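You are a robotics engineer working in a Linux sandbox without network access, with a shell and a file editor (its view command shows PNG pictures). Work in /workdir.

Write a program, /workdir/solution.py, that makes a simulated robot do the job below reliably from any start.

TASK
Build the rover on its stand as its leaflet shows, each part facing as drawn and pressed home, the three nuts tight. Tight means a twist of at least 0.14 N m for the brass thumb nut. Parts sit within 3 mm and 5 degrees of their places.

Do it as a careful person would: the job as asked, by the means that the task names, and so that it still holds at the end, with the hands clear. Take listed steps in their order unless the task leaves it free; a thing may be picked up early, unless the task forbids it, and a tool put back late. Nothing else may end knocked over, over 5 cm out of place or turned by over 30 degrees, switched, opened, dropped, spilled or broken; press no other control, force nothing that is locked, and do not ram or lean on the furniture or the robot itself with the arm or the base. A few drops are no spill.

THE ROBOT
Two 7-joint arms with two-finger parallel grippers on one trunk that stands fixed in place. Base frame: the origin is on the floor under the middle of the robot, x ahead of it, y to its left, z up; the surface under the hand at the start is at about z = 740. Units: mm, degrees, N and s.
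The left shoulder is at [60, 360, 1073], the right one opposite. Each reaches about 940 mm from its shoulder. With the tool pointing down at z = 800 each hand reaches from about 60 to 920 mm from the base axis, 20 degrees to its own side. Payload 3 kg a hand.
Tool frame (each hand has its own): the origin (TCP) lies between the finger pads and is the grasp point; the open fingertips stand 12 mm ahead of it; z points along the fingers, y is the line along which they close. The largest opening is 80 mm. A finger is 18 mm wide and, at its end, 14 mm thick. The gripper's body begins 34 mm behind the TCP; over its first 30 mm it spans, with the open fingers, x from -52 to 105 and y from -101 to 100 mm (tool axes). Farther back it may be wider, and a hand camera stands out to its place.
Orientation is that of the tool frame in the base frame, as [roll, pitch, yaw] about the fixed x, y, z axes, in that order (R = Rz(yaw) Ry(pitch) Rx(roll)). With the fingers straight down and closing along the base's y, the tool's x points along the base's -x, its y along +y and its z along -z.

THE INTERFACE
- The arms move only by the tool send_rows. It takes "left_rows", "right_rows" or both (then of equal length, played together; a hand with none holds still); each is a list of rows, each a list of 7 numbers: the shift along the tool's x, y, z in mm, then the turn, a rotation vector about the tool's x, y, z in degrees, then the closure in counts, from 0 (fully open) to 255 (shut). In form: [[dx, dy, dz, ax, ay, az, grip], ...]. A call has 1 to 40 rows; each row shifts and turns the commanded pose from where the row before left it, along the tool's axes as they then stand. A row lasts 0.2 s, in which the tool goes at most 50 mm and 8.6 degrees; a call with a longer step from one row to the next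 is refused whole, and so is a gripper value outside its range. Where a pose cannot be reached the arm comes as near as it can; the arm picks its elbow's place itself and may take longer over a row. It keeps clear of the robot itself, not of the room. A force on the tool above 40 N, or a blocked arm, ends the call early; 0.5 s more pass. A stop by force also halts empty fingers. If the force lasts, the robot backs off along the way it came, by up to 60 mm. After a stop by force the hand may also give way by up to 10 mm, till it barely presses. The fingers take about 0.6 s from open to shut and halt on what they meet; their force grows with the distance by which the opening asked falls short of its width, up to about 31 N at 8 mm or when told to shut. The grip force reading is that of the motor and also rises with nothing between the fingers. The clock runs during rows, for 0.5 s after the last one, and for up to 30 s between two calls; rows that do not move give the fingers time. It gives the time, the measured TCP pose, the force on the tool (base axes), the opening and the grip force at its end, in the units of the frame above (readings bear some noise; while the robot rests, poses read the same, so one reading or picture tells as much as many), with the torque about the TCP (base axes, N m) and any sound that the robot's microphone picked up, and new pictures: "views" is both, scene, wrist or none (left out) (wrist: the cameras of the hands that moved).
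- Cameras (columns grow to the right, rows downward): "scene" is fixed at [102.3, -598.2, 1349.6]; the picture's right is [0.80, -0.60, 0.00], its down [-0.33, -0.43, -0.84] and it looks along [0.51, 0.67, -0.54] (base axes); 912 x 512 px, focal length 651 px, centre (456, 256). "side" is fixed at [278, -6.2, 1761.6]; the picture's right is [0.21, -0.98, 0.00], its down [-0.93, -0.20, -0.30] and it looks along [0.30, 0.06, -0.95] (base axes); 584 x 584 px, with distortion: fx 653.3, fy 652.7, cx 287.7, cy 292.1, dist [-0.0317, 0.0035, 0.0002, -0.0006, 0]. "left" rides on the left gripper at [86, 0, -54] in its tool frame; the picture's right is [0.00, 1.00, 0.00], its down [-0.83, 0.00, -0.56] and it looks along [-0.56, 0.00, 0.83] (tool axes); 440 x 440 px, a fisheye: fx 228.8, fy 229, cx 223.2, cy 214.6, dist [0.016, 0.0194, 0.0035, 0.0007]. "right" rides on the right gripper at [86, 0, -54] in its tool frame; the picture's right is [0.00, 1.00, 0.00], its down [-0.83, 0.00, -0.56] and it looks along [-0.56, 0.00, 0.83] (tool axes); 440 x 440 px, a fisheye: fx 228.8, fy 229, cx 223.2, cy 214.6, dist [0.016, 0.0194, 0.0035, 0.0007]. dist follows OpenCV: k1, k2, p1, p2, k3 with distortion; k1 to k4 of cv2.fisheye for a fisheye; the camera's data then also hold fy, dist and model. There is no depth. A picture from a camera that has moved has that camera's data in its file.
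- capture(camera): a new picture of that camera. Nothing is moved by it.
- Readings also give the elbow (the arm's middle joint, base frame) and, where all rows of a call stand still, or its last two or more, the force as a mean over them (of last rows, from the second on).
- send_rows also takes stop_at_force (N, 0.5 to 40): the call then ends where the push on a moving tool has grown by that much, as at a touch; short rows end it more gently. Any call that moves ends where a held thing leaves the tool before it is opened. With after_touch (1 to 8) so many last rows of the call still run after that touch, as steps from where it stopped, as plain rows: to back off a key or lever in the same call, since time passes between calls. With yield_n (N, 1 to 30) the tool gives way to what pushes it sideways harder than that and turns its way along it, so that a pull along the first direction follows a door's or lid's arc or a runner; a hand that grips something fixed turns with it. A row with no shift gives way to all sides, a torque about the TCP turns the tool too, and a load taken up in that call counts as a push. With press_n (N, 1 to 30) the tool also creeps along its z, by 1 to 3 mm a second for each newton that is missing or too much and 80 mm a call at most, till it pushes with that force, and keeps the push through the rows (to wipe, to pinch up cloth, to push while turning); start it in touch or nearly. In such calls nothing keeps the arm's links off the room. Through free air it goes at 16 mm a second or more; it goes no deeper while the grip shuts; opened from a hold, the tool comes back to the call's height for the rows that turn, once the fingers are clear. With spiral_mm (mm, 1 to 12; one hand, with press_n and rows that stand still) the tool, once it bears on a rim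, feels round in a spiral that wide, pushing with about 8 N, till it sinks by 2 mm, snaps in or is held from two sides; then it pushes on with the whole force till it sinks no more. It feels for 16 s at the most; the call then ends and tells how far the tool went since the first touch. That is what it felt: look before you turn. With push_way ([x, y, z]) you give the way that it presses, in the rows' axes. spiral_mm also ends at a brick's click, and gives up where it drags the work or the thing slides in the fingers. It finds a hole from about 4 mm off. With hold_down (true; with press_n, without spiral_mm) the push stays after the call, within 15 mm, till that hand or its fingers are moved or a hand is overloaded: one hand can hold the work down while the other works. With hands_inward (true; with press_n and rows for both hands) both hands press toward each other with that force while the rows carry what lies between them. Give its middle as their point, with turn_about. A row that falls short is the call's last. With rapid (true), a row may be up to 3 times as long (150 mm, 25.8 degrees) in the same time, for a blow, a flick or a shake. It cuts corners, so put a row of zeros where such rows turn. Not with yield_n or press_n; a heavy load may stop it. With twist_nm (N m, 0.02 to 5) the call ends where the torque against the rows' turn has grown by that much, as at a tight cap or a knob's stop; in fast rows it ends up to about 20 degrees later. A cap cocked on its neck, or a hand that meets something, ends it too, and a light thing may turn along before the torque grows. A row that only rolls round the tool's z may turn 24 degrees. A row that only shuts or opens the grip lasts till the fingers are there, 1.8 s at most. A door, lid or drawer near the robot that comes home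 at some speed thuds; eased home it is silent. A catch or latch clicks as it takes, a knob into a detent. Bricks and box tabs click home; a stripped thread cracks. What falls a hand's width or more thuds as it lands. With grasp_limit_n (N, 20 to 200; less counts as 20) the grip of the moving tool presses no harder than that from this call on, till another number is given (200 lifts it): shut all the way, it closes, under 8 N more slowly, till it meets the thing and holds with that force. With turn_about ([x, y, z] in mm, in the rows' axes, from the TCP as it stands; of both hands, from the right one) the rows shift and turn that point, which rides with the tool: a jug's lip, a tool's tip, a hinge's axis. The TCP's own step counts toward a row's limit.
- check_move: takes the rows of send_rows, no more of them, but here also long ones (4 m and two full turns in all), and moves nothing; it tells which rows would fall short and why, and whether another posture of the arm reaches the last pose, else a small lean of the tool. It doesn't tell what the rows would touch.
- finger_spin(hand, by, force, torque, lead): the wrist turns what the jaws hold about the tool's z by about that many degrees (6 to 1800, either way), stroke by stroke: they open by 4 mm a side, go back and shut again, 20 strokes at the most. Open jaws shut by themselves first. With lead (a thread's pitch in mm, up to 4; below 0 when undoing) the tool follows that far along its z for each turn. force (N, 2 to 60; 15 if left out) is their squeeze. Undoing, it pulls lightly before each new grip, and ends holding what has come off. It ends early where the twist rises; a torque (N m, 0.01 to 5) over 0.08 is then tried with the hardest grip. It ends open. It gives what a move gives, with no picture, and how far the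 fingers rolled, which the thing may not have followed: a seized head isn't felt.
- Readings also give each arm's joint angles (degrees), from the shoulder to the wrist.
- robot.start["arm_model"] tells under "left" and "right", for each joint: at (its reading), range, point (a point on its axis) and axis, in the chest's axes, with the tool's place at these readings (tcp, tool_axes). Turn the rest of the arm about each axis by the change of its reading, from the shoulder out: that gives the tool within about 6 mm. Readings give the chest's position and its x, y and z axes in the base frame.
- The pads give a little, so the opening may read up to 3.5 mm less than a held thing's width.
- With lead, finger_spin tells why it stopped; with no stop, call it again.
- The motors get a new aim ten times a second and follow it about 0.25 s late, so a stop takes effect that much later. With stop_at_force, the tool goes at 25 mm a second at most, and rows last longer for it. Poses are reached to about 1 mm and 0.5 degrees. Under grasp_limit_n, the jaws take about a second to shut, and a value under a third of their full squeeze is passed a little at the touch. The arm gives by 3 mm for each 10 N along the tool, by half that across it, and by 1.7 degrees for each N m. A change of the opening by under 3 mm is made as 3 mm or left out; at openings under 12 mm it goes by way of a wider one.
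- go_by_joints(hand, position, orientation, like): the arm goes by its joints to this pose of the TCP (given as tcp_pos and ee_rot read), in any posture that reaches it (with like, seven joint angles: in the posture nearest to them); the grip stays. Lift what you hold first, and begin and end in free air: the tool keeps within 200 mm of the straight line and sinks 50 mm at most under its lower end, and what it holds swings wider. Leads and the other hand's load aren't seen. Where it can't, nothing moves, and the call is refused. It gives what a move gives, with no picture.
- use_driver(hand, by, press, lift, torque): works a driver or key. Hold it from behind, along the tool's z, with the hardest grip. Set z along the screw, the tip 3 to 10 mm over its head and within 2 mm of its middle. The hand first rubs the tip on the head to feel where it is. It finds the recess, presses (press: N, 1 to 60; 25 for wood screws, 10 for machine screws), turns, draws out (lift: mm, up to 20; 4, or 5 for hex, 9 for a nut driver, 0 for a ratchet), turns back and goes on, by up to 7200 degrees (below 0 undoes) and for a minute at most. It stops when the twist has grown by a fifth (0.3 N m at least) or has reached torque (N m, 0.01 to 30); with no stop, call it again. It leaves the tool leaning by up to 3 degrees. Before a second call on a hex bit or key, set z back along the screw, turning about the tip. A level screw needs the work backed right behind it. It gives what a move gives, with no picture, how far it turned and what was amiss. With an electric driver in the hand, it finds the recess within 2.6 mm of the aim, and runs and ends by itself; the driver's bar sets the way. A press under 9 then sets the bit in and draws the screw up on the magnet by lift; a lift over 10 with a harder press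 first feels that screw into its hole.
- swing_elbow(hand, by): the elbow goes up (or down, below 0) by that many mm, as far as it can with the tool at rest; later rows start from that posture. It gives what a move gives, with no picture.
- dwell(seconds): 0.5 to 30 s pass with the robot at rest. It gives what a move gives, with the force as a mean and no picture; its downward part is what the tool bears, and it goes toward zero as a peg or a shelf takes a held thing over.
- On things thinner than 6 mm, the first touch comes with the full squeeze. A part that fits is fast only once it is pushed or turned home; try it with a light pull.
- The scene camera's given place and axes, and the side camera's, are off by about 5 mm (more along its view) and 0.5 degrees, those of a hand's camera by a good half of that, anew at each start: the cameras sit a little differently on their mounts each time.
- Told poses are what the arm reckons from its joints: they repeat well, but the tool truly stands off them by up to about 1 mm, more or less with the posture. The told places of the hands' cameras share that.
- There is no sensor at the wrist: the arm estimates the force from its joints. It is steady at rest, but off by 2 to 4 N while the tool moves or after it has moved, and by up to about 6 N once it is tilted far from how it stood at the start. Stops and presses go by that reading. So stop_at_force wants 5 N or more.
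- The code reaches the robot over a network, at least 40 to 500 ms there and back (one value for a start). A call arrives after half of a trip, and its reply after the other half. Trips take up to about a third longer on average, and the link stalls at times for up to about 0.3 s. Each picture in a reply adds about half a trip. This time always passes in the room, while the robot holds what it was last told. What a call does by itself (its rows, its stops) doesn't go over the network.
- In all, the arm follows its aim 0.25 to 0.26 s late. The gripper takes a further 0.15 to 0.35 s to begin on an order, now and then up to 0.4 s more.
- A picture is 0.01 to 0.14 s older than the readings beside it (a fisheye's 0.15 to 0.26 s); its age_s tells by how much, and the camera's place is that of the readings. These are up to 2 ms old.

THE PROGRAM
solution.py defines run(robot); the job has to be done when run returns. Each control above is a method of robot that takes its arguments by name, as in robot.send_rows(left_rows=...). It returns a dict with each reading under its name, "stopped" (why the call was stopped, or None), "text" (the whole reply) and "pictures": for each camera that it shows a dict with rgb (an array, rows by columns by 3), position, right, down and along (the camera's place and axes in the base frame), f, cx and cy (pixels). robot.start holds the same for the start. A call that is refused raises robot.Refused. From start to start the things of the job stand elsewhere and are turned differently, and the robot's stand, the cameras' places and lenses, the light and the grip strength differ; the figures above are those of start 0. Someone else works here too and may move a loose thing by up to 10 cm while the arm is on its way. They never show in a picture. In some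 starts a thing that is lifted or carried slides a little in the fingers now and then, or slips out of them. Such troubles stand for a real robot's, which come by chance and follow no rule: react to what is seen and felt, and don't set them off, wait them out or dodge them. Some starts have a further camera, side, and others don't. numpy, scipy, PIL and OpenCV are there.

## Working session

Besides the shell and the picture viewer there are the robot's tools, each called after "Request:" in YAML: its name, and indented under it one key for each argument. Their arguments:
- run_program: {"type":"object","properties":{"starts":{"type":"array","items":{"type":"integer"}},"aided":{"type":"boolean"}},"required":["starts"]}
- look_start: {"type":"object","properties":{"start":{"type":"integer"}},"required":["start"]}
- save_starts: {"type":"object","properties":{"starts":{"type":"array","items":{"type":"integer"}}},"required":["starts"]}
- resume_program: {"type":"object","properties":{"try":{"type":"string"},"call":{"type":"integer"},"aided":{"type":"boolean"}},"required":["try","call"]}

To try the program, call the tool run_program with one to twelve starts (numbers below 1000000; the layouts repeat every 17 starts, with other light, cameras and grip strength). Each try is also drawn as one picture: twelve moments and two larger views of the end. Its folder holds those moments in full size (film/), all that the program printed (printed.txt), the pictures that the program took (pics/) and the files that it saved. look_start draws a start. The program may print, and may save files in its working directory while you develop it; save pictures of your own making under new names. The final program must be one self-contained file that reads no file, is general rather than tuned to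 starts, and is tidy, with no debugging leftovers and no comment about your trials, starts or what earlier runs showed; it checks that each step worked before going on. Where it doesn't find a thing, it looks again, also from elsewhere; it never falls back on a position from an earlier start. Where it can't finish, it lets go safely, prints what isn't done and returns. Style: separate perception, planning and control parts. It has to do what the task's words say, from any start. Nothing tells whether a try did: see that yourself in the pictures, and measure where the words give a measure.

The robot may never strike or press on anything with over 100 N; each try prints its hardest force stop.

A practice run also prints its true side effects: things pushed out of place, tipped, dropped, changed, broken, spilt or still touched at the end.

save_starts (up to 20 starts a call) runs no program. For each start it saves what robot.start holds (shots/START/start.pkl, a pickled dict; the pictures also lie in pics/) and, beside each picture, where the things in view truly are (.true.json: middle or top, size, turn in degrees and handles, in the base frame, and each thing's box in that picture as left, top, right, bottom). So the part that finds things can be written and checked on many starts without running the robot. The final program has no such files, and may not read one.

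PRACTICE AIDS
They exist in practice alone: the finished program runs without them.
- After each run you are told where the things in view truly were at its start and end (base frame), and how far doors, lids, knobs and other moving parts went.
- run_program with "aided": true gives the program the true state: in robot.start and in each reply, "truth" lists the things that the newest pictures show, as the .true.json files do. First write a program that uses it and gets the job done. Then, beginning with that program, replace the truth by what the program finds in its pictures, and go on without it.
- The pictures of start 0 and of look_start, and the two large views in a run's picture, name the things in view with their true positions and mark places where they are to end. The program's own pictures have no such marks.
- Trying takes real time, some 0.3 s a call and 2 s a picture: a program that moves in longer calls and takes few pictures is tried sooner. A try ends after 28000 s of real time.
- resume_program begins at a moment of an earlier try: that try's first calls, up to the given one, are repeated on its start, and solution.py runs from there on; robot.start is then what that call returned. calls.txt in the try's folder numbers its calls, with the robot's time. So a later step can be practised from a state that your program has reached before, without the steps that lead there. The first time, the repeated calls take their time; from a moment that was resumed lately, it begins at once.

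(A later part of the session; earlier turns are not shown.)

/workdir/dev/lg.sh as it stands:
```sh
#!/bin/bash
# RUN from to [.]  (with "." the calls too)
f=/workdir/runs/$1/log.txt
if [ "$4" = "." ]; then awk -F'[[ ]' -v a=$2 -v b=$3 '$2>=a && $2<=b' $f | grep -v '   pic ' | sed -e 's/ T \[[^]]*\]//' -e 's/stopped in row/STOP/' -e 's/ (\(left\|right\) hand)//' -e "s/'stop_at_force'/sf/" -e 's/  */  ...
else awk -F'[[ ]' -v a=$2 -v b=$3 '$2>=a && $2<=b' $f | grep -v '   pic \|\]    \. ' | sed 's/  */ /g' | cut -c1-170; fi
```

```bash
cd /workdir && f() { grep -v "^\[[0-9]* t=[0-9]*\]    \. \|    pic " runs/$1/log.txt | awk -F'[][ ]' -v a=$2 -v b=$3 '$2>=a && $2<=b' | cut -c1-230; }; echo 150; f 014_start150 930 1100; echo 144; f 014_start144 30 135;  f 014_start144 550 660; echo 148; f 014_start148 30 130; echo 143; f 014_start143 620 680
```

```text
150
[933 t=1484]   felt sensor 6.12
[934 t=1493]   spiral sensor 1.40 lateral [-2.2 -0.5  1.4] False
[937 t=1497]   pressed sensor -0.02 True
[941 t=1502] seat sensor 0.92 [-0.6  0.2  1. ] rover [ 0.  -1.1  0.  -0.  -0.  -0. ]
[941 t=1502] DONE sensor True
[941 t=1502] ===== driver module
[943 t=1511] take driver [713.9  91.6 740. ] left cost 1.3 tilt 0 rough False width 33.7 pick 0.4 open 50 place 0.9 [ 629.   42.    0. -179.] [674.  55.   0. -59.]
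[948 t=1521] confirm driver 0.00 [-5.3  7.4  2.2]
[948 t=1521] SETBACK the part isn't where it was
[959 t=1540]   search driver 0 0 1 0.91 [747.7 133.4 750.6] up [0.0, -0.78, 0.62]
[959 t=1540] discover driver 0.91 [747.7 133.4 750.6] up [0.0, -0.78, 0.62] yaw -176.62 fallen True
[959 t=1540] take driver [746.6 141.7 743.9] left cost 3.9 tilt -24 rough True width 33.7 pick 1.6 open 50 place 0.1 [691.  70.  26. -50.] [ 586.   34.   32. -100.]
[962 t=1553] confirm driver 0.99 [ 0.2  0.2 -0.3]
[966 t=1559] confirm driver 0.90 [ 0.1 -0.3  0. ]
[992 t=1603]   search driver 0 0 2 0.95 [ 512.5 -140.1  750.7] up [0.0, 0.0, 1.0]
[992 t=1603] discover driver 0.95 [ 512.5 -140.1  750.7] up [0.0, 0.0, 1.0] yaw 150.10 fallen False
[993 t=1615] take driver [ 511.9 -139.8  740. ] left cost 3.1 tilt 0 rough False width 21.8 pick 0.3 open 38 place 1.1 [590.  36.   0.  18.] [ 680.   56.    0. -149.]
[998 t=1624] confirm driver 0.96 [-0.7 -1.2 -0.2]
[1002 t=1629] confirm driver 0.90 [-0.8 -0.1  0.1]
[1008 t=1639] DROP driver module [642.7 -76.4 859.9] tilt -13.84
[1011 t=1644] SETBACK the part slipped out of the fingers
[1028 t=1672]   search driver 34 5 15 0.40 [620.6 -59.7 788.2] up [-0.77, -0.02, 0.64]
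[1028 t=1672]   search driver 48 5 13 0.39 [630.8 -62.4 797.7] up [-0.75, 0.07, 0.66]
[1028 t=1672]   search driver 62 5 11 0.30 [612.4 -46.2 807.8] up [0.35, -0.26, 0.9]
[1028 t=1672] discover driver 0.40 [620.6 -59.7 788.2] up [-0.77, -0.02, 0.64] yaw -14.53 fallen True
[1078 t=1761]   search driver 0 0 6 0.00 [548.9 343.7 755.8] up [-0.78, 0.0, 0.62]
[1078 t=1761]   search driver 0 0 8 0.57 [548.7 287.  757. ] up [-0.98, 0.0, -0.2]
[1078 t=1761]   search driver 0 5 6 -0.05 [548.9 343.7 755.8] up [-0.78, 0.0, 0.62]
[1078 t=1761]   search driver 0 5 8 0.46 [548.3 285.3 758.8] up [-1.0, 0.06, -0.04]
[1078 t=1761]   search driver 34 5 17 0.30 [628.2 -99.5 784.4] up [0.11, -0.7, 0.7]
[1078 t=1761]   search driver 34 5 3 0.29 [615.7 -46.4 795.3] up [-0.86, 0.29, -0.43]
[1078 t=1761]   search driver 48 5 15 0.31 [621.7 -77.4 803.6] up [-0.22, -0.9, -0.37]
[1078 t=1761]   search driver 62 5 17 0.31 [620.9 -90.8 811.1] up [-0.06, -0.98, -0.2]
[1089 t=1806] discover driver 0.00 [548.1 287.  767.7] up [0.0, 0.0, 1.0] yaw 0.00 fallen True
144
[41 t=55] mount [ 3.4 -1.5  3.   0.   0.   0. ] [0.72, 0.74, 0.76, 0.78, 0.8, 0.84, 0.87, 0.9, 0.9, 0.89, 0.86, 0.82, 0.79, 0.76, 0.74] 680.18 29.80
[41 t=55] mount [-0.3  0.8  0.   0.   0.   0. ] [0.71, 0.74, 0.75, 0.77, 0.8, 0.83, 0.86, 0.87, 0.86, 0.84, 0.8, 0.76, 0.73, 0.71, 0.68] 679.91 29.49
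[41 t=55] chassis [679.9  29.6 770.    0.   -0.   -0.2] stand [679.1  29.7 770.    0.    0.   -0.1] [array([ 2.9, -1.4,  0.5, -0.1,  0.1,  0.1]), array([-0.5,  1.2, -1. ,  0. , -0. ,  0.2])] 0.89
[41 t=55] stock deck [(0.94, [720.0, 247.0], -179)]
[41 t=55] stock bumper [(0.91, [692.0, 346.0], -83)]
[41 t=55] stock yellow motor [(0.97, [760.0, 131.0], 42), (0.35, [517.0, -235.0], 74), (0.33, [799.0, -260.0], 129), (0.31, [578.0, -232.0], 74)]
[41 t=55] stock blue motor [(0.88, [507.0, -48.0], -67)]
[41 t=55] stock wheel [(0.9, [606.0, 195.0], -180), (0.86, [605.0, -135.0], 0)]
[41 t=55] stock battery [(0.99, [541.0, 301.0], -23), (0.95, [500.0, 173.0], -9)]
[41 t=55] stock sensor [(0.97, [873.0, -252.0], 131)]
[41 t=55] stock radio [(0.86, [713.0, -165.0], -23)]
[41 t=55] stock driver [(0.79, [496.0, 49.0], 179)]
[41 t=55] stock nut [(1.06, [793.0, -251.0], -2), (1.03, [523.0, -212.0], -8), (0.99, [583.0, -214.0], -7), (0.35, [444.0, 339.0], 7), (0.28, [514.0, 338.0], -6), (0.27, [479.0, 339.0], 5), (0.24, [793.0, 339.0], -11), (0.24, [554
[41 t=55] stock sleeve [(0.85, [788.0, -68.0], 9), (0.84, [617.0, 141.0], 8), (0.77, [501.0, 323.0], 12), (0.44, [453.0, 372.0], -6), (0.44, [450.0, 222.0], -10), (0.4, [449.0, 288.0], -5), (0.35, [590.0, -9.0], 8), (0.34, [765.0,
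[41 t=55] ===== front battery
[43 t=90] take battery [541.3 301.2 740. ] left cost 3.1 tilt 0 rough False width 14.0 pick 0.8 open 24 place 1.2 [ 431.   24.    4. -103.] [604.  47.   4. -64.]
[47 t=96] confirm battery 1.01 [ 0.8 -1.2 -0.2]
[51 t=100] confirm battery -0.02 [0.4 0.  1. ]
[52 t=102] SETBACK the part isn't between the fingers
[52 t=102] take battery [499.9 172.6 740. ] left cost 4.0 tilt 0 rough False width 14.0 pick 1.8 open 30 place 1.2 [425.  23.   4. -79.] [604.  47.   4. -64.]
[56 t=110] confirm battery 1.02 [ 0.8 -0.8 -0.3]
[60 t=115] confirm battery 0.82 [ 0.3 -0.7 -0.1]
[69 t=123]   slide [0. 0. 0.] score 0.6600938 width 12.50 12.50
[74 t=130]   felt front battery 3.22
[77 t=134]   pressed front battery 0.32 True
[81 t=138] seat front battery 0.91 [-0.9 -0.3  0.6] rover [ 0.9 -0.2  0.1 -0.  -0.   0. ]
[81 t=138] DONE front battery True
[81 t=138] ===== rear battery
[81 t=138] take battery [541.5 299.8 740. ] left cost 4.4 tilt -6 rough False width 14.0 pick 2.9 open 64 place 0.9 [ 436.   20.   17. -121.] [603.  38.   9. -69.]
[85 t=147] confirm battery 0.00 [-4. -2.  0.]
[85 t=147] SETBACK the part isn't where it was
[99 t=164]   search battery 0 0 1 1.02 [479.  272.8 747. ] up [0.0, 0.0, 1.0]
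[99 t=164] discover battery 1.02 [479.  272.8 747. ] up [0.0, 0.0, 1.0] yaw -24.78 fallen False
[99 t=164] take battery [478.7 272.3 740. ] left cost 5.0 tilt -12 rough False width 14.0 pick 2.7 open 30 place 0.9 [ 378.   19.   38. -136.] [596.  35.  19. -78.]
[103 t=173] confirm battery 0.97 [ 1.  -0.2 -0.4]
[107 t=178] confirm battery 0.21 [ 0.1 -3.   0.2]
[108 t=180] SETBACK the part isn't between the fingers
[108 t=180] take battery [479.6 271.7 740. ] left cost 6.3 tilt 12 rough False width 14.0 pick 4.1 open 30 place 0.9 [365.  14.  59. -64.] [635.  53.  13. -51.]
[112 t=186] confirm battery 1.01 [-0.2  0.1  0.3]
[116 t=190] confirm battery 0.91 [-0.  -0.5 -0.1]
[122 t=197] DROP rear battery [475.9 263.6 858.7] tilt -28.55
[125 t=201] SETBACK the part slipped out of the fingers
[552 t=772]   felt left sleeve 0.14
[556 t=776] seat left sleeve 0.71 [ 0.2  0.7 -0.2] rover [ 0.2 -0.8  0.2 -0.1  0.2 -0. ]
[556 t=776] DONE left sleeve True
[556 t=776] ===== right sleeve
[556 t=776] take sleeve [500.5 322.6 740. ] left cost 1.4 tilt 12 rough False width 14.2 pick 0.9 open 30 place 0.1 [381.  18.  43.  57.] [643.  55.  12. -49.]
[560 t=783] confirm sleeve 0.89 [-0.1 -0.8  0. ]
[564 t=788] confirm sleeve 0.71 [0.1 0.4 0. ]
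[570 t=797] DROP right sleeve [614.4  98.4 862.4] tilt -27.02
[573 t=801] SETBACK the part slipped out of the fingers
[584 t=814]   search sleeve 0 0 5 0.36 [500.2  46.9 747.1] up [1.0, 0.1, -0.0]
[584 t=814]   search sleeve 0 0 5 0.64 [446.9 226.9 747.1] up [1.0, 0.1, -0.0]
[584 t=814]   search sleeve 0 5 5 0.39 [498.7  52.  751.6] up [0.12, 0.37, 0.92]
[584 t=814]   search sleeve 0 5 5 0.61 [448.4 227.8 749. ] up [0.99, 0.09, -0.1]
[584 t=814]   search sleeve 48 5 3 0.42 [800.4 -24.7 796.3] up [0.99, 0.14, -0.07]
[584 t=814]   search sleeve 48 5 4 0.44 [802.   63.4 794.2] up [0.9, 0.39, -0.18]
[584 t=814]   search sleeve 62 5 5 0.52 [784.7 -18.2 810.8] up [0.99, 0.02, 0.11]
[584 t=814]   search sleeve 62 5 5 0.40 [789.2  39.  806.1] up [0.96, 0.22, -0.17]
[595 t=833]   search sleeve 0 0 5 0.61 [439.3 233.5 747.1] up [1.0, 0.1, -0.0]
[595 t=833]   search sleeve 0 0 5 0.55 [439.2 242.4 747.1] up [1.0, 0.1, -0.0]
[595 t=833]   search sleeve 0 5 5 0.55 [439.2 231.  744.6] up [0.91, -0.16, 0.39]
[595 t=833]   search sleeve 0 5 5 0.52 [439.1 240.9 744.3] up [0.97, 0.08, 0.21]
[595 t=833] discover sleeve 0.61 [439.3 233.5 747.1] up [1.0, 0.1, -0.0] yaw 179.79 fallen True
[646 t=890]   search sleeve 0 0 5 0.72 [ 603.6 -386.2  747.1] up [1.0, 0.1, -0.0]
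[646 t=890]   search sleeve 0 0 5 0.59 [443.9 230.1 747.1] up [1.0, 0.1, 0.0]
[646 t=890]   search sleeve 0 5 5 0.64 [ 603.6 -385.6  746.7] up [0.97, 0.24, 0.01]
[646 t=890]   search sleeve 0 5 5 0.57 [443.8 230.1 749.4] up [0.95, -0.06, -0.3]
[646 t=890]   search sleeve 34 5 5 0.29 [762.7  81.6 778.5] up [0.93, 0.34, -0.13]
[646 t=890]   search sleeve 48 5 5 0.33 [746.6 -34.9 793.6] up [0.94, -0.23, -0.25]
[646 t=890]   search sleeve 48 5 5 0.41 [749.2  51.9 796.5] up [0.95, 0.31, 0.07]
[646 t=890]   search sleeve 62 5 5 0.56 [741.6  53.2 802. ] up [0.98, 0.22, -0.04]
[646 t=890]   search sleeve 62 5 5 0.54 [738.2   6.6 813.2] up [0.9, 0.42, -0.15]
[657 t=912]   search sleeve 0 0 5 0.59 [ 606.9 -408.8  747.1] up [1.0, 0.1, 0.0]
[657 t=912]   search sleeve 0 5 5 0.54 [ 608.3 -409.   746.3] up [0.99, 0.05, -0.16]
[657 t=912] discover sleeve 0.59 [ 606.9 -408.8  747.1] up [1.0, 0.1, 0.0] yaw -87.01 fallen True
148
[41 t=74] mount [ 0.5  1.9 -3.   0.   0.   0. ] [0.72, 0.74, 0.76, 0.79, 0.81, 0.83, 0.84, 0.83, 0.81, 0.78, 0.74, 0.72, 0.7, 0.68, 0.66] 779.27 -70.45
[41 t=74] mount [-1.2  2.9  0.   0.   0.   0. ] [0.75, 0.76, 0.78, 0.81, 0.84, 0.86, 0.88, 0.88, 0.86, 0.83, 0.79, 0.76, 0.73, 0.71, 0.69] 779.63 -68.80
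[41 t=74] chassis [779.5 -69.5 770.   -0.    0.    0.2] stand [779.3 -69.5 770.    0.   -0.    0.2] [array([-0. ,  1.3, -1.3, -0. ,  0.2, -0.2]), array([-0.9,  2. ,  0.4, -0.2, -0. , -0.5])] 0.83
[41 t=74] stock deck [(0.95, [828.0, 130.0], 9)]
[41 t=74] stock bumper [(0.97, [608.0, -183.0], 114)]
[41 t=74] stock yellow motor [(0.9, [629.0, -99.0], -86), (0.37, [650.0, 102.0], 180), (0.3, [910.0, -277.0], 173), (0.23, [921.0, 238.0], 176)]
[41 t=74] stock blue motor [(0.91, [793.0, -347.0], -74)]
[41 t=74] stock wheel [(0.94, [705.0, 95.0], -180), (0.92, [706.0, -234.0], 0), (0.08, [537.0, -67.0], -17)]
[41 t=74] stock battery [(0.97, [680.0, 234.0], -15), (0.92, [571.0, 101.0], 33)]
[41 t=74] stock sensor [(0.87, [851.0, -180.0], 9)]
[41 t=74] stock radio [(0.93, [798.0, -192.0], -21)]
[41 t=74] stock driver [(0.9, [766.0, -275.0], -38)]
[41 t=74] stock nut [(1.06, [890.0, -275.0], 0), (1.06, [627.0, 102.0], 5), (1.06, [612.0, -275.0], -11), (0.33, [543.0, 237.0], 9), (0.28, [926.0, 240.0], -17), (0.26, [667.0, 235.0], -8), (0.26, [824.0, 240.0], -13), (0.26, [887
[41 t=74] stock sleeve [(0.94, [749.0, -163.0], -1), (0.86, [583.0, -12.0], -9), (0.82, [562.0, -247.0], -18), (0.43, [549.0, 130.0], -8), (0.41, [549.0, 262.0], -5), (0.33, [689.0, -32.0], -5), (0.31, [548.0, 205.0], 0), (0.23, [
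[41 t=74] move away sensor 2.90
[41 t=74] take sensor [ 850.8 -179.7  740. ] right cost 2.9 tilt -18 rough False width 43.4 pick 1.0 open 59 place 0.1 [680.  31.   2.   5.] [595.  30.  31. -82.]
[45 t=109] confirm sensor 0.98 [0.2 0.5 0.2]
[49 t=115] confirm sensor 0.84 [ 1.3  0.  -0. ]
[70 t=154]   search sensor 0 0 3 0.80 [639.1  31.5 755.6] up [0.0, -0.0, 1.0]
[70 t=154]   search sensor 0 5 3 0.71 [639.2  31.9 756.6] up [0.06, -0.07, 1.0]
[82 t=178]   search sensor 0 0 2 0.92 [639.2  31.6 755.6] up [0.0, -0.0, 1.0]
[82 t=178] discover sensor 0.92 [639.2  31.6 755.6] up [0.0, -0.0, 1.0] yaw 90.14 fallen False
[82 t=178] ===== front battery
[82 t=178] take battery [570.5 100.7 740. ] right cost 3.3 tilt 0 rough False width 14.0 pick 1.1 open 30 place 1.2 [609.  39.   0. -81.] [676.  59.   3. -69.]
[86 t=189] confirm battery 0.98 [1.8 1.  0. ]
[90 t=196] confirm battery -0.03 [-0.6  1.6  1.6]
[91 t=198] SETBACK the part isn't between the fingers
[95 t=215] take battery [571.5 102.5 740. ] left cost 3.5 tilt 0 rough False width 14.0 pick 1.1 open 30 place 0.0 [497.  24.   0. -30.] [590.  36.   0.  -6.]
[99 t=223] confirm battery 0.02 [-6.9  4.4  5.1]
[99 t=223] SETBACK the part isn't where it was
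[113 t=245]   search battery 0 0 1 1.01 [585.9 152.3 747. ] up [0.0, 0.0, 1.0]
[113 t=245] discover battery 1.01 [585.9 152.3 747. ] up [0.0, 0.0, 1.0] yaw 29.64 fallen False
[115 t=252] take battery [586.2 151.7 740. ] right cost 4.3 tilt 0 rough False width 14.0 pick 2.1 open 30 place 1.2 [655.  46.   0. -75.] [676.  59.   3. -69.]
[121 t=263] confirm battery 1.00 [ 1.2  0.9 -0.2]
[125 t=269] confirm battery 1.00 [-0.1  0.5  0. ]
143
[621 t=881]   twist 0.15 thread -1.62
[624 t=883] seat left nut 1.01 [ 0.1 -1.   1.7] rover [-0.2  0.9  0.1  0.1 -0.1 -0.6]
[624 t=883] DONE left nut True
[624 t=883] ===== right nut
[624 t=883] take nut [ 854. -216.  740.] right cost 0.7 tilt -12 rough False width 21.6 pick 0.1 open 38 place 0.2 [689.  40.   3.  13.] [604.  44.  17. -98.]
[628 t=889] confirm nut 1.09 [ 0.3  0.7 -0. ]
[632 t=894] confirm nut 0.85 [ 2.  -0.1  0. ]
[638 t=901] SETBACK the part slipped out of the fingers
[650 t=915]   search nut 0 0 7 0.96 [ 728.  -272.9  750.9] up [0.8, 0.08, 0.6]
[650 t=915] discover nut 0.96 [ 728.  -272.9  750.9] up [0.8, 0.08, 0.6] yaw -12.64 fallen True
[650 t=915] take nut [ 735.2 -273.3  745.5] right cost 4.8 tilt 66 rough True width 21.6 pick 0.2 open 38 place 1.1 [632.  56.   9.   6.] [546.  73.  44.  25.]
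[654 t=922] confirm nut 0.97 [-0.3 -2.5 -3.6]
[654 t=922] SETBACK the part has moved
[654 t=922] take nut [ 733.9 -275.7  745.7] right cost 4.8 tilt 66 rough True width 21.6 pick 0.2 open 38 place 1.1 [621.  51.   9.  14.] [546.  73.  44.  25.]
[657 t=926] confirm nut 0.94 [ 0.  -1.2 -3.7]
[657 t=926] SETBACK the part has moved
[657 t=926] take nut [ 733.5 -276.8  745.8] right cost 4.8 tilt 66 rough True width 21.6 pick 0.2 open 38 place 1.1 [614.  48.   9.  22.] [546.  73.  44.  25.]
[661 t=930] confirm nut 0.98 [ 0.   0.  -1.3]
[665 t=934] confirm nut 0.97 [-0.4 -0.5 -1.7]
```

```bash
cd /workdir && f() { grep -v "^\[[0-9]* t=[0-9]*\]    \. \|    pic " runs/$1/log.txt | awk -F'[][ ]' -v a=$2 -v b=$3 '$2>=a && $2<=b' | cut -c1-230; }; echo 154; f 014_start154 580 625; echo 152; dev/lg.sh 014_start152 896 912 . 200; dev/lg.sh 014_start152 1000 1230 | grep -v search | head -40; python3 dev/vw.py 014_start154 612 014_start152 898,921 >/dev/null; grep "pic " runs/014_start154/log.txt | sed -n '/^\[6[01]/p'
```

```text
154
[580 t=833] seat right sleeve 0.84 [-0.6 -0.9 -0.2] rover [-0.2  1.   0.2  0.1  0.2 -0. ]
[580 t=833] DONE right sleeve True
[580 t=833] ===== deck
[583 t=841] take deck [760.7 222.7 740. ] left cost 0.7 tilt 0 rough False width 20.0 pick 0.1 open 36 place 0.1 [631.  42.   0. -89.] [651.  51.   0. -59.]
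[587 t=846] confirm deck 0.94 [-0.2 -1.3 -0.1]
[591 t=851] confirm deck 0.84 [ 0.  -0.1 -0.5]
[597 t=858] DROP deck [705.9  20.3 858.8] tilt 0.00
[600 t=862] SETBACK the part slipped out of the fingers
[612 t=877]   search deck 0 0 5 1.01 [711.6 114.8 756.7] up [0.0, -0.0, -1.0]
[612 t=877] discover deck 1.01 [711.6 114.8 756.7] up [0.0, -0.0, -1.0] yaw 18.03 fallen True
[612 t=877] SETBACK there is no way to take the part
[623 t=898]   search deck 0 0 5 0.99 [711.  114.2 756.7] up [0.0, 0.0, -1.0]
[623 t=898] discover deck 0.99 [711.  114.2 756.7] up [0.0, 0.0, -1.0] yaw 18.09 fallen True
[623 t=898] SETBACK there is no way to take the part
152
[896 t=1451] confirm sensor 0.59 [ 0.3 -0.2 0.3]
[897 t=1454] . r n=2 [810.5 -95.4 761.8] yaw=166 err=1.3/0.1 w=42.7 F [0. 1.7 1.2] q [ 28 65 -11 68 -2 34 40] 
[898 t=1455] . r n=1 [810.5 -95.4 761.8] yaw=166 err=1.3/0.1 w=42.7 F [0. 1.7 1.2] q [ 28 65 -11 68 -2 34 40] 
[900 t=1457] . r n=3 [810.5 -95.1 797.4] yaw=166 err=0.9/0.2 w=42.7 F [-0.8 0. -0.6] q [ 29 60 -11 71 -2 36 40] 
[901 t=1458] . r n=3 [810.1 -95.3 864.8] yaw=166 err=0.9/0.2 w=42.7 F [0.4 0.4 0.1] q [ 29 53 -12 74 -2 40 39] 
[902 t=1463] . r n=18 [505.1 -89.5 864.6] yaw=-60 err=1.0/0.2 w=42.7 F [0.1 2.5 1.1] q [ 58 26 -12 122 -52 64 -37] 
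[903 t=1464] . r n=3 [505.2 -88.9 789.5] yaw=-60 err=1.4/0.4 w=42.7 F [1.1 2.6 0.5] q [ 56 36 -12 118 -54 60 -31] 
[904 t=1465] . r n=2 [504.7 -89. 789.2] yaw=-60 err=1.5/0.3 w=42.7 F [0.9 1.9 1.1] q [ 56 36 -12 118 -54 60 -31] 
[905 t=1467] . r n=2 [505.4 -89.9 790. ] yaw=-60 err=0.8/0.2 w=42.7 F [-0.4 2.8 0. ] q [ 57 36 -12 118 -54 60 -31] 
[906 t=1469] . r n=10 {sf: 7} [504.8 -89.5 760.2] yaw=-60 err=5.8/0.2 w=42.7 F [0.6 3.2 2.7] q [ 56 41 -11 116 -54 58 -29] STOP 10: touch
[907 t=1471] . r n=2 {sf: 7} [504.8 -89.5 760.2] yaw=-60 err=5.8/0.2 w=42.7 F [-0.1 2.3 1.5] q [ 56 41 -11 116 -54 58 -29] STOP 2: touch
[908 t=1472] . r n=2 [504.8 -89.5 760.2] yaw=-60 err=0.0/0.0 w=79.7 F [-0.3 2.1 0.7] q [ 56 41 -11 116 -54 58 -29] 
[909 t=1474] . r n=7 [504.8 -90.3 840.1] yaw=-60 err=0.8/0.1 w=79.7 F [0.2 3.6 2. ] q [ 56 29 -11 121 -53 64 -34] 
[910 t=1478] . r n=13 [553.8 -75.8 903.9] yaw=-147 err=0.6/0.2 w=79.7 F [-0.8 0.5 0.1] q [ 37 21 -7 114 3 55 -5] 
[911 t=1479] . r n=1 [553.8 -75.9 903.7] yaw=-147 err=0.7/0.2 w=79.7 F [0.8 0.5 0.4] q [ 37 21 -7 114 3 55 -5] 
[912 t=1480] . r n=1 [553.8 -75.9 903.8] yaw=-147 err=0.7/0.2 w=79.7 F [0.8 0.5 0.4] q [ 37 21 -7 114 3 55 -5] 
[1022 t=1667] discover sensor 1.03 [509.6 178.6 747.6] up [1.0, -0.0, -0.0] yaw 6.98 fallen True
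[1022 t=1667] take sensor [510.9 163.1 746.5] left cost 22.4 tilt 132 rough True width 43.4 pick 0.1 open 59 place 0.0 [509. 61. 38. -24.] [518. 65. 42. -24.]
[1026 t=1678] confirm sensor 0.98 [ 0.5 -0.1 -0.2]
[1030 t=1683] confirm sensor 0.95 [ 0.2 0.5 -0.2]
[1052 t=1716] discover sensor 1.04 [510.2 179.1 747.6] up [1.0, -0.0, -0.0] yaw 21.42 fallen True
[1052 t=1716] take sensor [510.1 163.6 746.5] left cost 21.0 tilt 108 rough True width 43.4 pick 1.1 open 59 place 0.0 [447. 32. 32. -38.] [521. 66. 42. -24.]
[1056 t=1727] confirm sensor 1.09 [ 0.4 0.3 -0.5]
[1060 t=1732] confirm sensor 0.94 [-0.6 -0.2 -0.1]
[1082 t=1765] discover sensor 1.05 [509.7 181.3 747.6] up [1.0, -0.0, -0.0] yaw 16.66 fallen True
[1082 t=1765] take sensor [509.8 165.7 746.5] left cost 21.7 tilt 126 rough True width 43.4 pick 0.1 open 59 place 0.0 [486. 52. 40. -27.] [518. 65. 42. -24.]
[1086 t=1775] confirm sensor 1.08 [0.5 0.1 0.1]
[1090 t=1781] confirm sensor 0.99 [-0. 0.4 -0.3]
[1111 t=1812] discover sensor 1.04 [509.9 180.1 747.6] up [1.0, -0.0, -0.0] yaw 6.41 fallen True
[1111 t=1812] take sensor [509.9 164.6 746.5] left cost 21.7 tilt 126 rough True width 43.4 pick 0.1 open 59 place 0.0 [486. 52. 40. -27.] [518. 65. 42. -24.]
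[1115 t=1823] confirm sensor 1.09 [ 0.3 -0. 0.2]
[1119 t=1828] confirm sensor 1.00 [ 0.2 0.2 -0.3]
[1139 t=1859] discover sensor 1.05 [509.6 179.2 747.6] up [1.0, -0.0, -0.0] yaw 23.08 fallen True
[1139 t=1859] take sensor [509.6 163.6 746.5] left cost 21.1 tilt 120 rough True width 43.4 pick 0.1 open 59 place 0.0 [472. 45. 38. -30.] [518. 66. 42. -24.]
[1143 t=1869] confirm sensor 1.10 [0.2 0.1 0.7]
[1147 t=1874] confirm sensor 1.01 [-0.2 0.1 -0.2]
[1169 t=1907] discover sensor 1.04 [510.8 180.5 747.6] up [1.0, -0.0, -0.0] yaw 18.66 fallen True
[1169 t=1907] take sensor [510.7 164.9 746.5] left cost 21.7 tilt 126 rough True width 43.4 pick 0.1 open 59 place 0.0 [486. 52. 40. -27.] [518. 65. 42. -24.]
[1172 t=1917] confirm sensor 1.09 [ 0.2 -0. 0.4]
[1176 t=1922] confirm sensor 0.99 [ 0. 0.1 -0.1]
[1197 t=1954] discover sensor 1.05 [510. 178.6 747.6] up [1.0, -0.0, -0.0] yaw 22.50 fallen True
[1197 t=1954] take sensor [510.1 163.1 746.5] left cost 21.1 tilt 120 rough True width 43.4 pick 0.1 open 59 place 0.0 [473. 45. 38. -30.] [518. 66. 42. -24.]
[1200 t=1963] confirm sensor 1.12 [ 0.5 -0.1 0.7]
[1204 t=1968] confirm sensor 1.03 [-0.3 0. -0.6]
[1225 t=2000] discover sensor 1.04 [510.2 178.7 747.6] up [1.0, -0.0, -0.0] yaw 29.68 fallen True
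[612 t=877]     pic 111 discover
[612 t=877]     pic 111 discover
[612 t=877]     pic 111 discoverTraceback (most recent call last):
  File "/workdir/dev/vw.py", line 26, in <module>
    r=[r for r in R if r['call']==c][0]
      ~~~~~~~~~~~~~~~~~~~~~~~~~~~~~~^^^
IndexError: list index out of range
```

```bash
cd /workdir && cat src/f_plan.py
```

```text
# ----------------------------------------------------------------------------
# Planning: what an arm can reach, where there is room, how to hold a part
# ----------------------------------------------------------------------------


def tool_pose(position, yaw, tilt=0.0):
    """Fingers down, the camera on the side that yaw names; a tilt above 0 points the fingers toward that side."""
    return shift(*position) @ turn(z=yaw) @ turn(x=180) @ turn(y=tilt)


def yaw_and_lean(pose):
    """A tool's orientation as a yaw with the fingers down, followed by a lean about a level axis."""
    lean = unit(np.cross(-UP, pose[:3, 2])) * angle_between(-UP, pose[:3, 2])
    return heading((turn(*-lean) @ pose)[:3, 0]), lean


class Linkage:
    """The posture of an arm with its elbow up."""

    UPPER, FORE, CRANK, WRIST, FLANGE = 326.6, 392.8, 12.1, 88.0, 207.0

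    def __init__(self, start, side):
        chest = np.array(start["chest axes"]).T
        self.sense = 1 if side == "right" else -1
        self.shoulder = np.array(start["chest position"]) + chest @ start["arm_model"][side]["point"][0]

    def posture(self, poses):
        """The wrist's distance from the shoulder, its bend, its twist about the forearm, and the last joint's angle."""
        axis = poses[..., :3, 2]
        flange = poses[..., :3, 3] - self.FLANGE * axis - self.shoulder
        forearm = unit(across(flange, UP)) - 0.3 * UP
        for _ in range(3):
            outward = unit(across(forearm, axis))
            span = flange - self.WRIST * outward
            stretch, along = np.sqrt(dot(span, span)), unit(span)
            cosine = (self.FORE ** 2 + stretch ** 2 - self.UPPER ** 2) / (2 * self.FORE * stretch)
            dip, below = np.arccos(np.minimum(cosine, 1)) + math.radians(self.CRANK), unit(across(-UP, along))
            forearm = along * np.cos(dip) + below * np.sin(dip)
        twist = angle_between(across(axis, forearm), below * np.cos(dip) - along * np.sin(dip))
        roll = self.sense * np.degrees(np.arctan2(dot(poses[..., :3, 1], outward), -dot(poses[..., :3, 0], outward)))
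        return stretch[..., 0], angle_between(forearm, axis), twist, wrap(roll[..., 0] + 50) - 50

    def strain(self, poses):
        """Near 0 for an easy pose, more toward the limits, infinite beyond them."""
        stretch, bend, twist, roll = self.posture(poses)
        flange = poses[..., :3, 3] - self.FLANGE * poses[..., :3, 2] - self.shoulder
        inward = self.sense * np.degrees(np.arctan2(flange[..., 1], flange[..., 0]))
        within = (285 < stretch) & (stretch < 714) & (bend > 12) & (twist < 70) & (-198 < roll) & (roll < 95) & (inward < 56)
        over = (stretch - 686) / 14, (340 - stretch) / 40, (28 - bend) / 12, (twist - 40) / 25, (abs(roll + 50) - 120) / 25, (inward - 45) / 6
        return np.where(within, sum(np.maximum(value, 0) ** 2 for value in over) + abs(roll + 20) / 600, math.inf)

    def sweep(self, start, goal, roll):
        """Poses from start to goal that turn the wrist, which stands at roll, the way round that it can go."""
        (yaw, lean), (goal_yaw, goal_lean) = yaw_and_lean(start), yaw_and_lean(goal)
        swing = wrap(heading(goal[:3, 3] - self.shoulder) - heading(start[:3, 3] - self.shoulder))
        expected = swing - self.sense * (self.posture(goal)[3] - roll)
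        change = expected + wrap(goal_yaw - yaw - expected)
        count = math.ceil(max(apart(start, goal)[0] / 44, math.hypot(change, length(goal_lean - lean)) / 8.0, 1))
        poses = []
        for share in np.linspace(0, 1, count + 1)[1:]:
            pose = turn(*(lean + share * (goal_lean - lean))) @ tool_pose((0, 0, 0), yaw + share * change)
            poses.append(placed(pose, start[:3, 3] + share * (goal[:3, 3] - start[:3, 3])))
        return poses

    def vantages(self, point, yaw, tilt, ahead):
        """Poses that have a point some way ahead of the fingers, leaning no more than the reach asks, the best first."""
        outward = unit(across(point - self.shoulder, UP))
        upright = tool_pose((0, 0, 0), heading(outward) + yaw, tilt) @ shift(-20, 0, -ahead)
        leans = np.arange(-12, 43, 6)
        poses = np.array([shift(*point) @ turn(*np.cross(outward, UP) * lean) @ upright for lean in leans])
        costs = self.strain(poses) + abs(leans) / 20
        return [poses[n] for n in np.argsort(costs) if costs[n] < math.inf]


HAND_POINTS = np.vstack([surface(HAND[:-1], 7), surface(HAND[-1:], 18)])


def finger_points(width):
    return surface(finger_shape(width), 3)


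@functools.lru_cache(maxsize=None)
def hand_corners(width):
    points = np.vstack([HAND_POINTS, finger_points(width)])
    return points[ConvexHull(points).vertices]


def headroom(tools, width):
    """How far the hand and its fingers keep above the bench at some poses."""
    return (tools[..., 2, :3] @ hand_corners(round(width)).T).min(-1) + tools[..., 2, 3] - BENCH_TOP


class Relief:
    """The height of everything on the bench, as it is and widened by some margins."""

    MARGINS = 0, 1.5, 4, 10

    def __init__(self, bench, scene):
        self.bench, self.size = bench, len(bench.leaflets) * bench.STEP
        heights = BENCH_TOP + cv2.resize(bench.leaflets, (self.size, self.size), interpolation=cv2.INTER_NEAREST)
        for kind, pose in scene:
            points = carry(pose, cloud(kind, 0.7))
            np.maximum.at(heights, self.cells(points), points[:, 2].astype(np.float32))
        discs = [cv2.getStructuringElement(cv2.MORPH_ELLIPSE, (2 * int(margin) + 1,) * 2) for margin in self.MARGINS]
        self.layers = [cv2.dilate(heights, disc) for disc in discs]
        self.clutter = BENCH_TOP + cv2.resize(bench.clutter, (self.size, self.size), interpolation=cv2.INTER_NEAREST)

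    def cells(self, points):
        return tuple(np.clip(points[:, :2] - self.bench.middle + self.bench.REACH + 0.5, 0, self.size - 1).astype(int).T)

    def room(self, points, above):
        """The widest margin that some points keep, beside things and up to above over them; -1 where they touch."""
        cells = self.cells(points)
        for margin, layer in zip(self.MARGINS[::-1], self.layers[::-1]):
            if (points[:, 2] - layer[cells]).min() > min(margin + 0.3, above):
                return margin
        return -1

    def in_clutter(self, points):
        return bool((points[:, 2] < self.clutter[self.cells(points)]).any())

    def hand_cost(self, tool):
        points = carry(tool, HAND_POINTS)
        return {10: 0, 4: 1.0, 1.5: 4.0}.get(self.room(points, 10), math.inf) + self.in_clutter(points)

    def finger_cost(self, tool, width):
        points = carry(tool, finger_points(round(2 * width) / 2))
        cost = {10: 0, 4: 0.1, 1.5: 0.8, 0: 0.8}.get(self.room(points, 1.2), math.inf) + self.in_clutter(points)
        return cost + 1.2 * np.clip(3.2 - (points[:, 2] - self.layers[1][self.cells(points)]).min(), 0, 2)

    def has_room_for(self, kind, pose):
        points = carry(pose, cloud(kind, 4))
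        return self.room(points + 11 * UP, 10) == 10 and not self.in_clutter(points + UP)

    def free_spots(self):
        """Bare places in front of the stand, the roomiest first."""
        taken = np.maximum(self.layers[0], self.clutter) > BENCH_TOP + 0.5
        space = cv2.distanceTransform((~taken).astype(np.uint8), cv2.DIST_L2, 3)
        spots = grid(self.bench.middle, 240, BENCH_TOP, 10).reshape(-1, 3)
        handy = np.r_[self.bench.middle - (170, 0), BENCH_TOP]
        merit = np.minimum(space[self.cells(spots)], 70) - 0.06 * np.linalg.norm(spots - handy, axis=1)
        chosen = []
        for spot in spots[np.argsort(-merit)][:500]:
            if all(length(spot - other) > 55 for other in chosen):
                chosen.append(spot)
        return chosen[:8]


class Grasp:
    """A pose of the tool in a part's frame.  A rough one may shift the part as it closes: it is good for carrying only."""

    def __init__(self, pose, width, cost=0.0, tilt=0, rough=False):
        self.pose, self.width, self.cost, self.tilt, self.rough = pose, width, cost, tilt, rough


@functools.lru_cache(maxsize=None)
def grasps(kind, skews=(0,)):
    """The ways to hold a part from above without touching it elsewhere, the plainest first."""
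    found = []
    flips, skews = ((0,), (0,)) if ROUND.get(kind) == 2 else ((0, 180), skews)
    tilts = 0, 6, -6, 12, -12, 18, -18, 24, -24, 30, 38, 46
    for rank, (middle, yaw, width, bites) in enumerate(PINCHES[kind]):
        for flip, skew, tilt, (depth, bite) in itertools.product(flips, skews, tilts, enumerate(bites)):
            pose = tool_pose(middle, yaw + flip + skew, tilt) @ shift(z=bite - 12)
            x, y, z = carry(inverse(pose), cloud(kind, 1.5)).T
            between = (abs(x) < 10) & (abs(y) < width / 2 + 22) & (z < 12.8)
            met, aside = y[between], x[between]
            squares_up = skew * (aside[met.argmax()] - aside[met.argmin()]) > 0
            fits = squares_up and np.ptp(met) < width + 14 if skew else abs(met).max() < width / 2 + 0.8
            if fits and not ((abs(x) < 30) & (z < -31)).any():
                cost = 0.8 * rank + 0.5 * depth + 0.6 * (tilt / 20) ** 2 + abs(tilt) / 100 + bool(skew) + abs(skew) / 15
                pose, span = (pose @ shift(y=(met.min() + met.max()) / 2), np.ptp(met)) if skew else (pose, width)
                found.append(Grasp(pose, span, cost, tilt, bool(skew)))
    return sorted(found, key=price)


def rough_grasps(kind, frames, tilts, slack):
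    """The ways to pinch a part about its middle, the tool tilted in one of some frames, where the pads meet it opposite each other.

    slack is how far the two touches may be out of line, as a share of the width."""
    found = []
    for frame, tilt, aside, bite in itertools.product(frames, tilts, (0, 5, -5), (7, 4, 1, -2)):
        pose = placed(frame, centre_of_mass(kind)) @ tool_pose((0, 0, 0), 0, tilt) @ shift(aside, 0, bite - 12)
        x, y, z = carry(inverse(pose), cloud(kind, 1.5)).T
        between, on_pad = (abs(x) < 10) & (z < 13), (abs(x) < 8) & (abs(z - 3) < 8)
        if on_pad.any() and np.ptp(y[between]) < 75.5:
            ends = y[between].min(), y[between].max()
            touches = [np.c_[x, z][on_pad & (abs(y - end) < 0.3 + 3 * slack)] for end in ends]
            if all(len(touch) for touch in touches):
                low, high = np.maximum(*(touch.min(0) for touch in touches)), np.minimum(*(touch.max(0) for touch in touches))
                if (high - low).min() > -1.5 - slack * np.ptp(ends) and (slack or (high - low).max() > 4):
                    cost = 12 / max((high - low).max(), 4) + length((low + high) / 2 - (-aside, 12 - bite)) / 10 + (7 - bite) / 6
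                    cost += 20 * slack - min((high - low).min(), 0) / 2
                    found.append(Grasp(pose @ shift(y=np.mean(ends)), np.ptp(ends), cost, tilt, True))
    return sorted(found, key=price)


@functools.lru_cache(maxsize=None)
def grasps_all_round(kind):
    """The ways to pinch a part along its x or its y, from whatever side."""
    yaws = {1: (90, 270), 2: (0,)}.get(ROUND.get(kind), (0, 90, 180, 270))
    return rough_grasps(kind, [turn(z=yaw) for yaw in yaws], range(-180, 180, 6), 0)


def grasps_from_above(kind, pose):
    """The ways to pinch a part as it lies, in whatever direction."""
    return rough_grasps(kind, [inverse(pose) @ turn(z=yaw) for yaw in range(0, 360, 15)], range(-36, 49, 12), 0.3)


def lookalikes(kind, pose, step=15):
    """The poses in which a part looks the same."""
    if kind not in ROUND:
        return pose[None]
    step, middle = step if abs(pose[2, ROUND[kind]]) > 0.9 else 6, shift(*centre_of_mass(kind))
    poses = np.array([pose @ middle @ turn(*np.eye(3)[ROUND[kind]] * angle) @ inverse(middle) for angle in range(0, 360, step)])
    reversible = kind == "sleeve" and leaning(kind, pose) > 45
    return np.vstack([poses, poses @ shift(z=28) @ turn(x=180)]) if reversible else poses


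class Hold:
    """One end of a transfer: the part's pose, the tool's pose and how far the fingers open there."""

    def __init__(self, cost, part=None, tool=None, opening=None):
        self.cost, self.part, self.tool, self.opening = cost, part, tool, opening


class Transfer:
    def __init__(self, cost, side=None, grasp=None, pick=None, place=None):
        self.cost, self.side, self.grasp, self.pick, self.place = cost, side, grasp, pick, place


class Stroke:
    """A way to turn a nut: the tool's pose about the nut's axis goes clockwise from the angle start by arc."""

    def __init__(self, cost, side=None, grasp=None, start=None, arc=None):
        self.cost, self.side, self.grasp, self.start, self.arc = cost, side, grasp, start, arc


def price(option):
    return option.cost


class Planner:
    """Plans among the things of a relief.  Gaps and offsets come with what speaks against them."""

    LOOK_HEIGHT = 60
    PICK_GAPS = (16, 0), (10, 0.4), (6, 1.2), (4, 2.5)
    RELEASE_GAPS = (4.5, 0), (2.5, 0.3)
    OFFSETS = (0, 0), (9, 1.5), (-9, 1.5), (17, 2.2), (-17, 2.2), (24, 3), (-24, 3), (27, 3), (-27, 3)
    SKEWS = 0, 15, -15, 30, -30, 45, -45

    def __init__(self, linkages, relief, shunned=()):
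        self.linkages, self.relief, self.shunned = linkages, relief, shunned

    def hold(self, side, grasp, parts, gaps, ways=(), offsets=OFFSETS[:1], limit=math.inf):
        """The best of some poses of a part for a grasp.  ways gives the further poses that the tool has to take.

        With an offset the hand stands to one side, and the closing fingers draw the part to their middle."""
        options, tools = [], parts @ grasp.pose
        steep = -tools[:, 2, 2] > (0.4 if grasp.rough else 0.55)
        parts = parts[steep & (abs(tools[:, 2, 1]) < 0.6) & (headroom(tools, grasp.width) > 0.3)]
        for offset, dislike in offsets if len(parts) else ():
            tools = np.array([way @ parts @ grasp.pose @ shift(y=offset) for way in (np.eye(4), *ways)])
            slant = abs(tools[0, :, 2, 1])
            strain = self.linkages[side].strain(np.concatenate([tools, shift(z=self.LOOK_HEIGHT) @ tools[-1:]])).max(0)
            costs = np.where(offset and slant > 0.1, math.inf, dislike + strain + 4 * slant ** 2)
            options += [(costs[n], parts[n], tools[:, n], grasp.width + 2 * abs(offset)) for n in np.flatnonzero(costs < limit)]
        best = Hold(math.inf)
        for cost, part, tools, span in sorted(options, key=first):
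            if cost >= limit:
                break
            cost += max(self.relief.hand_cost(tool) for tool in tools)
            cost += sum(3 for pose in self.shunned if max(apart(pose, tools[0])) < 14)
            for gap, dislike in gaps:
                if cost + dislike < limit and span + gap < 80:
                    total = cost + dislike + max(self.relief.finger_cost(tool, span + gap) for tool in tools)
                    if total < limit:
                        best, limit = Hold(total, part, tools[0], span + gap), total
        return best

    def pick(self, side, kind, grasp, starts, limit):
        offsets = self.OFFSETS[:1 if kind == "wheel" else None]
        return self.hold(side, grasp, starts, self.PICK_GAPS, (), offsets, limit)

    def transfer(self, kind, start, goal, ways=(), limit=math.inf):
        """The best way to take a part straight from its start to its goal."""
        best = Transfer(math.inf)
        starts, goals = lookalikes(kind, start), lookalikes(kind, goal)
        for grasp, side in itertools.product(grasps(kind), self.linkages):
            if grasp.cost < limit:
                place = self.hold(side, grasp, goals, self.RELEASE_GAPS, ways, limit=limit - grasp.cost)
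                if place.cost < math.inf:
                    pick = self.pick(side, kind, grasp, starts, limit - grasp.cost - place.cost)
                    if pick.cost < math.inf:
                        best = Transfer(grasp.cost + place.cost + pick.cost, side, grasp, pick, place)
                        limit = best.cost - 0.2
        return best

    def stops(self, kind):
        """Poses in which a part can be set down on the bench, spot by spot."""
        yaws = (0,) if ROUND.get(kind) == 2 else range(0, 360, 45)
        for spot in self.relief.free_spots():
            poses = [shift(*spot[:2]) @ turn(z=yaw) @ rests(kind)[0] for yaw in yaws]
            yield [pose for pose in poses if self.relief.has_room_for(kind, pose)]

    def lifts(self, kind, starts, ways, limit, spread):
        """Transfers without a place for those of some grasps that cost up to spread more than the best."""
        found = []
        for grasp, side in itertools.product(ways, self.linkages):
            if grasp.cost < limit:
                pick = self.pick(side, kind, grasp, starts, limit - grasp.cost)
                if pick.cost < math.inf:
                    found.append(Transfer(grasp.cost + pick.cost, side, grasp, pick))
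                    limit = min(limit, found[-1].cost + spread)
        return sorted(found, key=price)

    def picks(self, kind, start, limit=math.inf):
        """The best ways just to lift a part."""
        starts = lookalikes(kind, start, 5)
        if has_fallen(kind, start):
            found = self.lifts(kind, starts[::3], grasps_all_round(kind), limit, 8)
        else:
            found = self.lifts(kind, starts, grasps(kind, self.SKEWS), limit, 2.5)[:12]
        return found or self.lifts(kind, start[None], grasps_from_above(kind, start), limit, 3)

    def righting(self, kind, picks):
        """The transfer, among some picks, that leaves a fallen part as near to upright as can be at a free spot."""
        options, best, spots = [], Transfer(math.inf), self.relief.free_spots()[:4]
        for leg, tilt in itertools.product(picks, range(-36, 67, 6)):
            parts = [tool_pose((0, 0, 0), 0, tilt + slip) @ inverse(leg.grasp.pose) for slip in (0, -6, 6)]
            ends = np.array([lean_at_rest(kind, tuple(part[2, :3].round(2))) for part in parts])
            options.append((leg.cost + np.mean(5 * (ends > 8) + ends / 12) + leaning(kind, parts[0]) / 12, leg, parts[0]))
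        for cost, leg, part in sorted(options, key=first):
            if cost >= best.cost - 0.2:
                break
            part = grounded(kind, placed(part, (0, 0, 0)))
            lowest = headroom(part @ leg.grasp.pose, 40)
            if lowest > 2 and cost + 4 * (lowest < 4.3) < best.cost - 0.2:
                parts = [shift(*spot[:2]) @ turn(z=yaw) @ part for spot in spots for yaw in range(0, 360, 30)]
                parts = np.array([pose for pose in parts if self.relief.has_room_for(kind, pose)]).reshape(-1, 4, 4)
                place = self.hold(leg.side, leg.grasp, parts, ((79.9 - leg.grasp.width, 0), (12, 1.5)), limit=best.cost - cost)
                if place.cost < math.inf:
                    best = Transfer(cost + place.cost, leg.side, leg.grasp, leg.pick, place)
        return best

    def relay(self, kind, start, goal, ways=(), limit=math.inf):
        """The first of two transfers that take a part to its goal by way of a free spot.  Its cost is that of both."""
        best, picks = Transfer(math.inf), self.picks(kind, start, limit)
        for count, stops in enumerate(self.stops(kind) if picks else ()):
            for stop in stops:
                second = self.transfer(kind, stop, goal, ways, limit - picks[0].cost).cost
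                for leg in picks:
                    cost = leg.cost + second
                    if cost < limit:
                        place = self.hold(leg.side, leg.grasp, lookalikes(kind, stop), self.PICK_GAPS, limit=limit - cost)
                        if place.cost < math.inf:
                            best = Transfer(cost + place.cost, leg.side, leg.grasp, leg.pick, place)
                            limit = best.cost - 0.2
            if best.cost < picks[0].cost + 2 + 1.5 * count:
                break
        return best

    def stroke(self, centre):
        """The best way to turn the nut that sits at a centre."""
        best, angles = Stroke(math.inf), np.arange(0, 360, 10)
        spins = np.array([shift(*centre) @ turn(z=angle) for angle in angles])
        for grasp, (side, linkage) in itertools.product(grasps("nut"), self.linkages.items()):
            tools = spins @ grasp.pose
            strains = linkage.strain(tools)
            if grasp.cost + 300 / min(270, 10 * (strains < 3).sum() + 1) < best.cost:
                costs = [strain + self.relief.hand_cost(tool) + self.relief.finger_cost(tool, grasp.width + 6)
                         if strain < 3 else math.inf for strain, tool in zip(strains, tools)]
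                for start in range(len(angles)):
                    worst = np.maximum.accumulate(np.take(costs, start - np.arange(28), mode="wrap"))
                    totals = grasp.cost + worst[1:] + 300 / angles[1:28]
                    if totals.min() < best.cost:
                        best = Stroke(totals.min(), side, grasp, angles[start], angles[1 + totals.argmin()])
        return best

    def route(self, side, start, goal, roll, points):
        """Legs, each a list of poses, that lead from start to goal and keep some points of the tool clear of everything."""
        best, linkage, floor = (math.inf, None), self.linkages[side], min(start[2, 3], goal[2, 3])
        detours = itertools.product((0, 80, 170), (0, 20, 45, 75, 110, 150, 200))
        for back, rise in sorted(detours, key=lambda detour: 2 * detour[0] + detour[1]):
            corners = [raised(pose, max(0.0, floor + rise - pose[2, 3])) for pose in (start, goal)]
            corners[1:1] = [moved(pose, (-min(back, max(0.0, pose[0, 3] - 480)), 0, 0)) for pose in corners if back]
            legs, middle = [[pose] for pose in corners + [goal]], len(corners) // 2
            legs[middle] = linkage.sweep(corners[middle - 1], corners[middle], roll)
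            poses = sum(legs[:-1], [])
            faults = sum(strain == math.inf and apart(start, pose)[0] > 5 for pose, strain in zip(poses, linkage.strain(np.array(poses))))
            fine = (a @ nudge(six(inverse(a) @ b) * share) for a, b in zip(poses, poses[1:])
                    for share in np.linspace(0, 1, 3 + int(apart(a, b)[0] / 12))[1:])
            for pose in itertools.chain(poses[:1], fine):
                if faults >= best[0]:
                    break
                faults += {10: 0, 4: 3, 1.5: 10}.get(self.relief.room(carry(pose, points) - 4 * UP, 10), 100)
            best = min(best, (faults, legs), key=first)
            if not faults:
                break
        log('route faults', best[0], 'back', back, 'rise', rise) if best[0] else 0  #dev
        return best[1]
```

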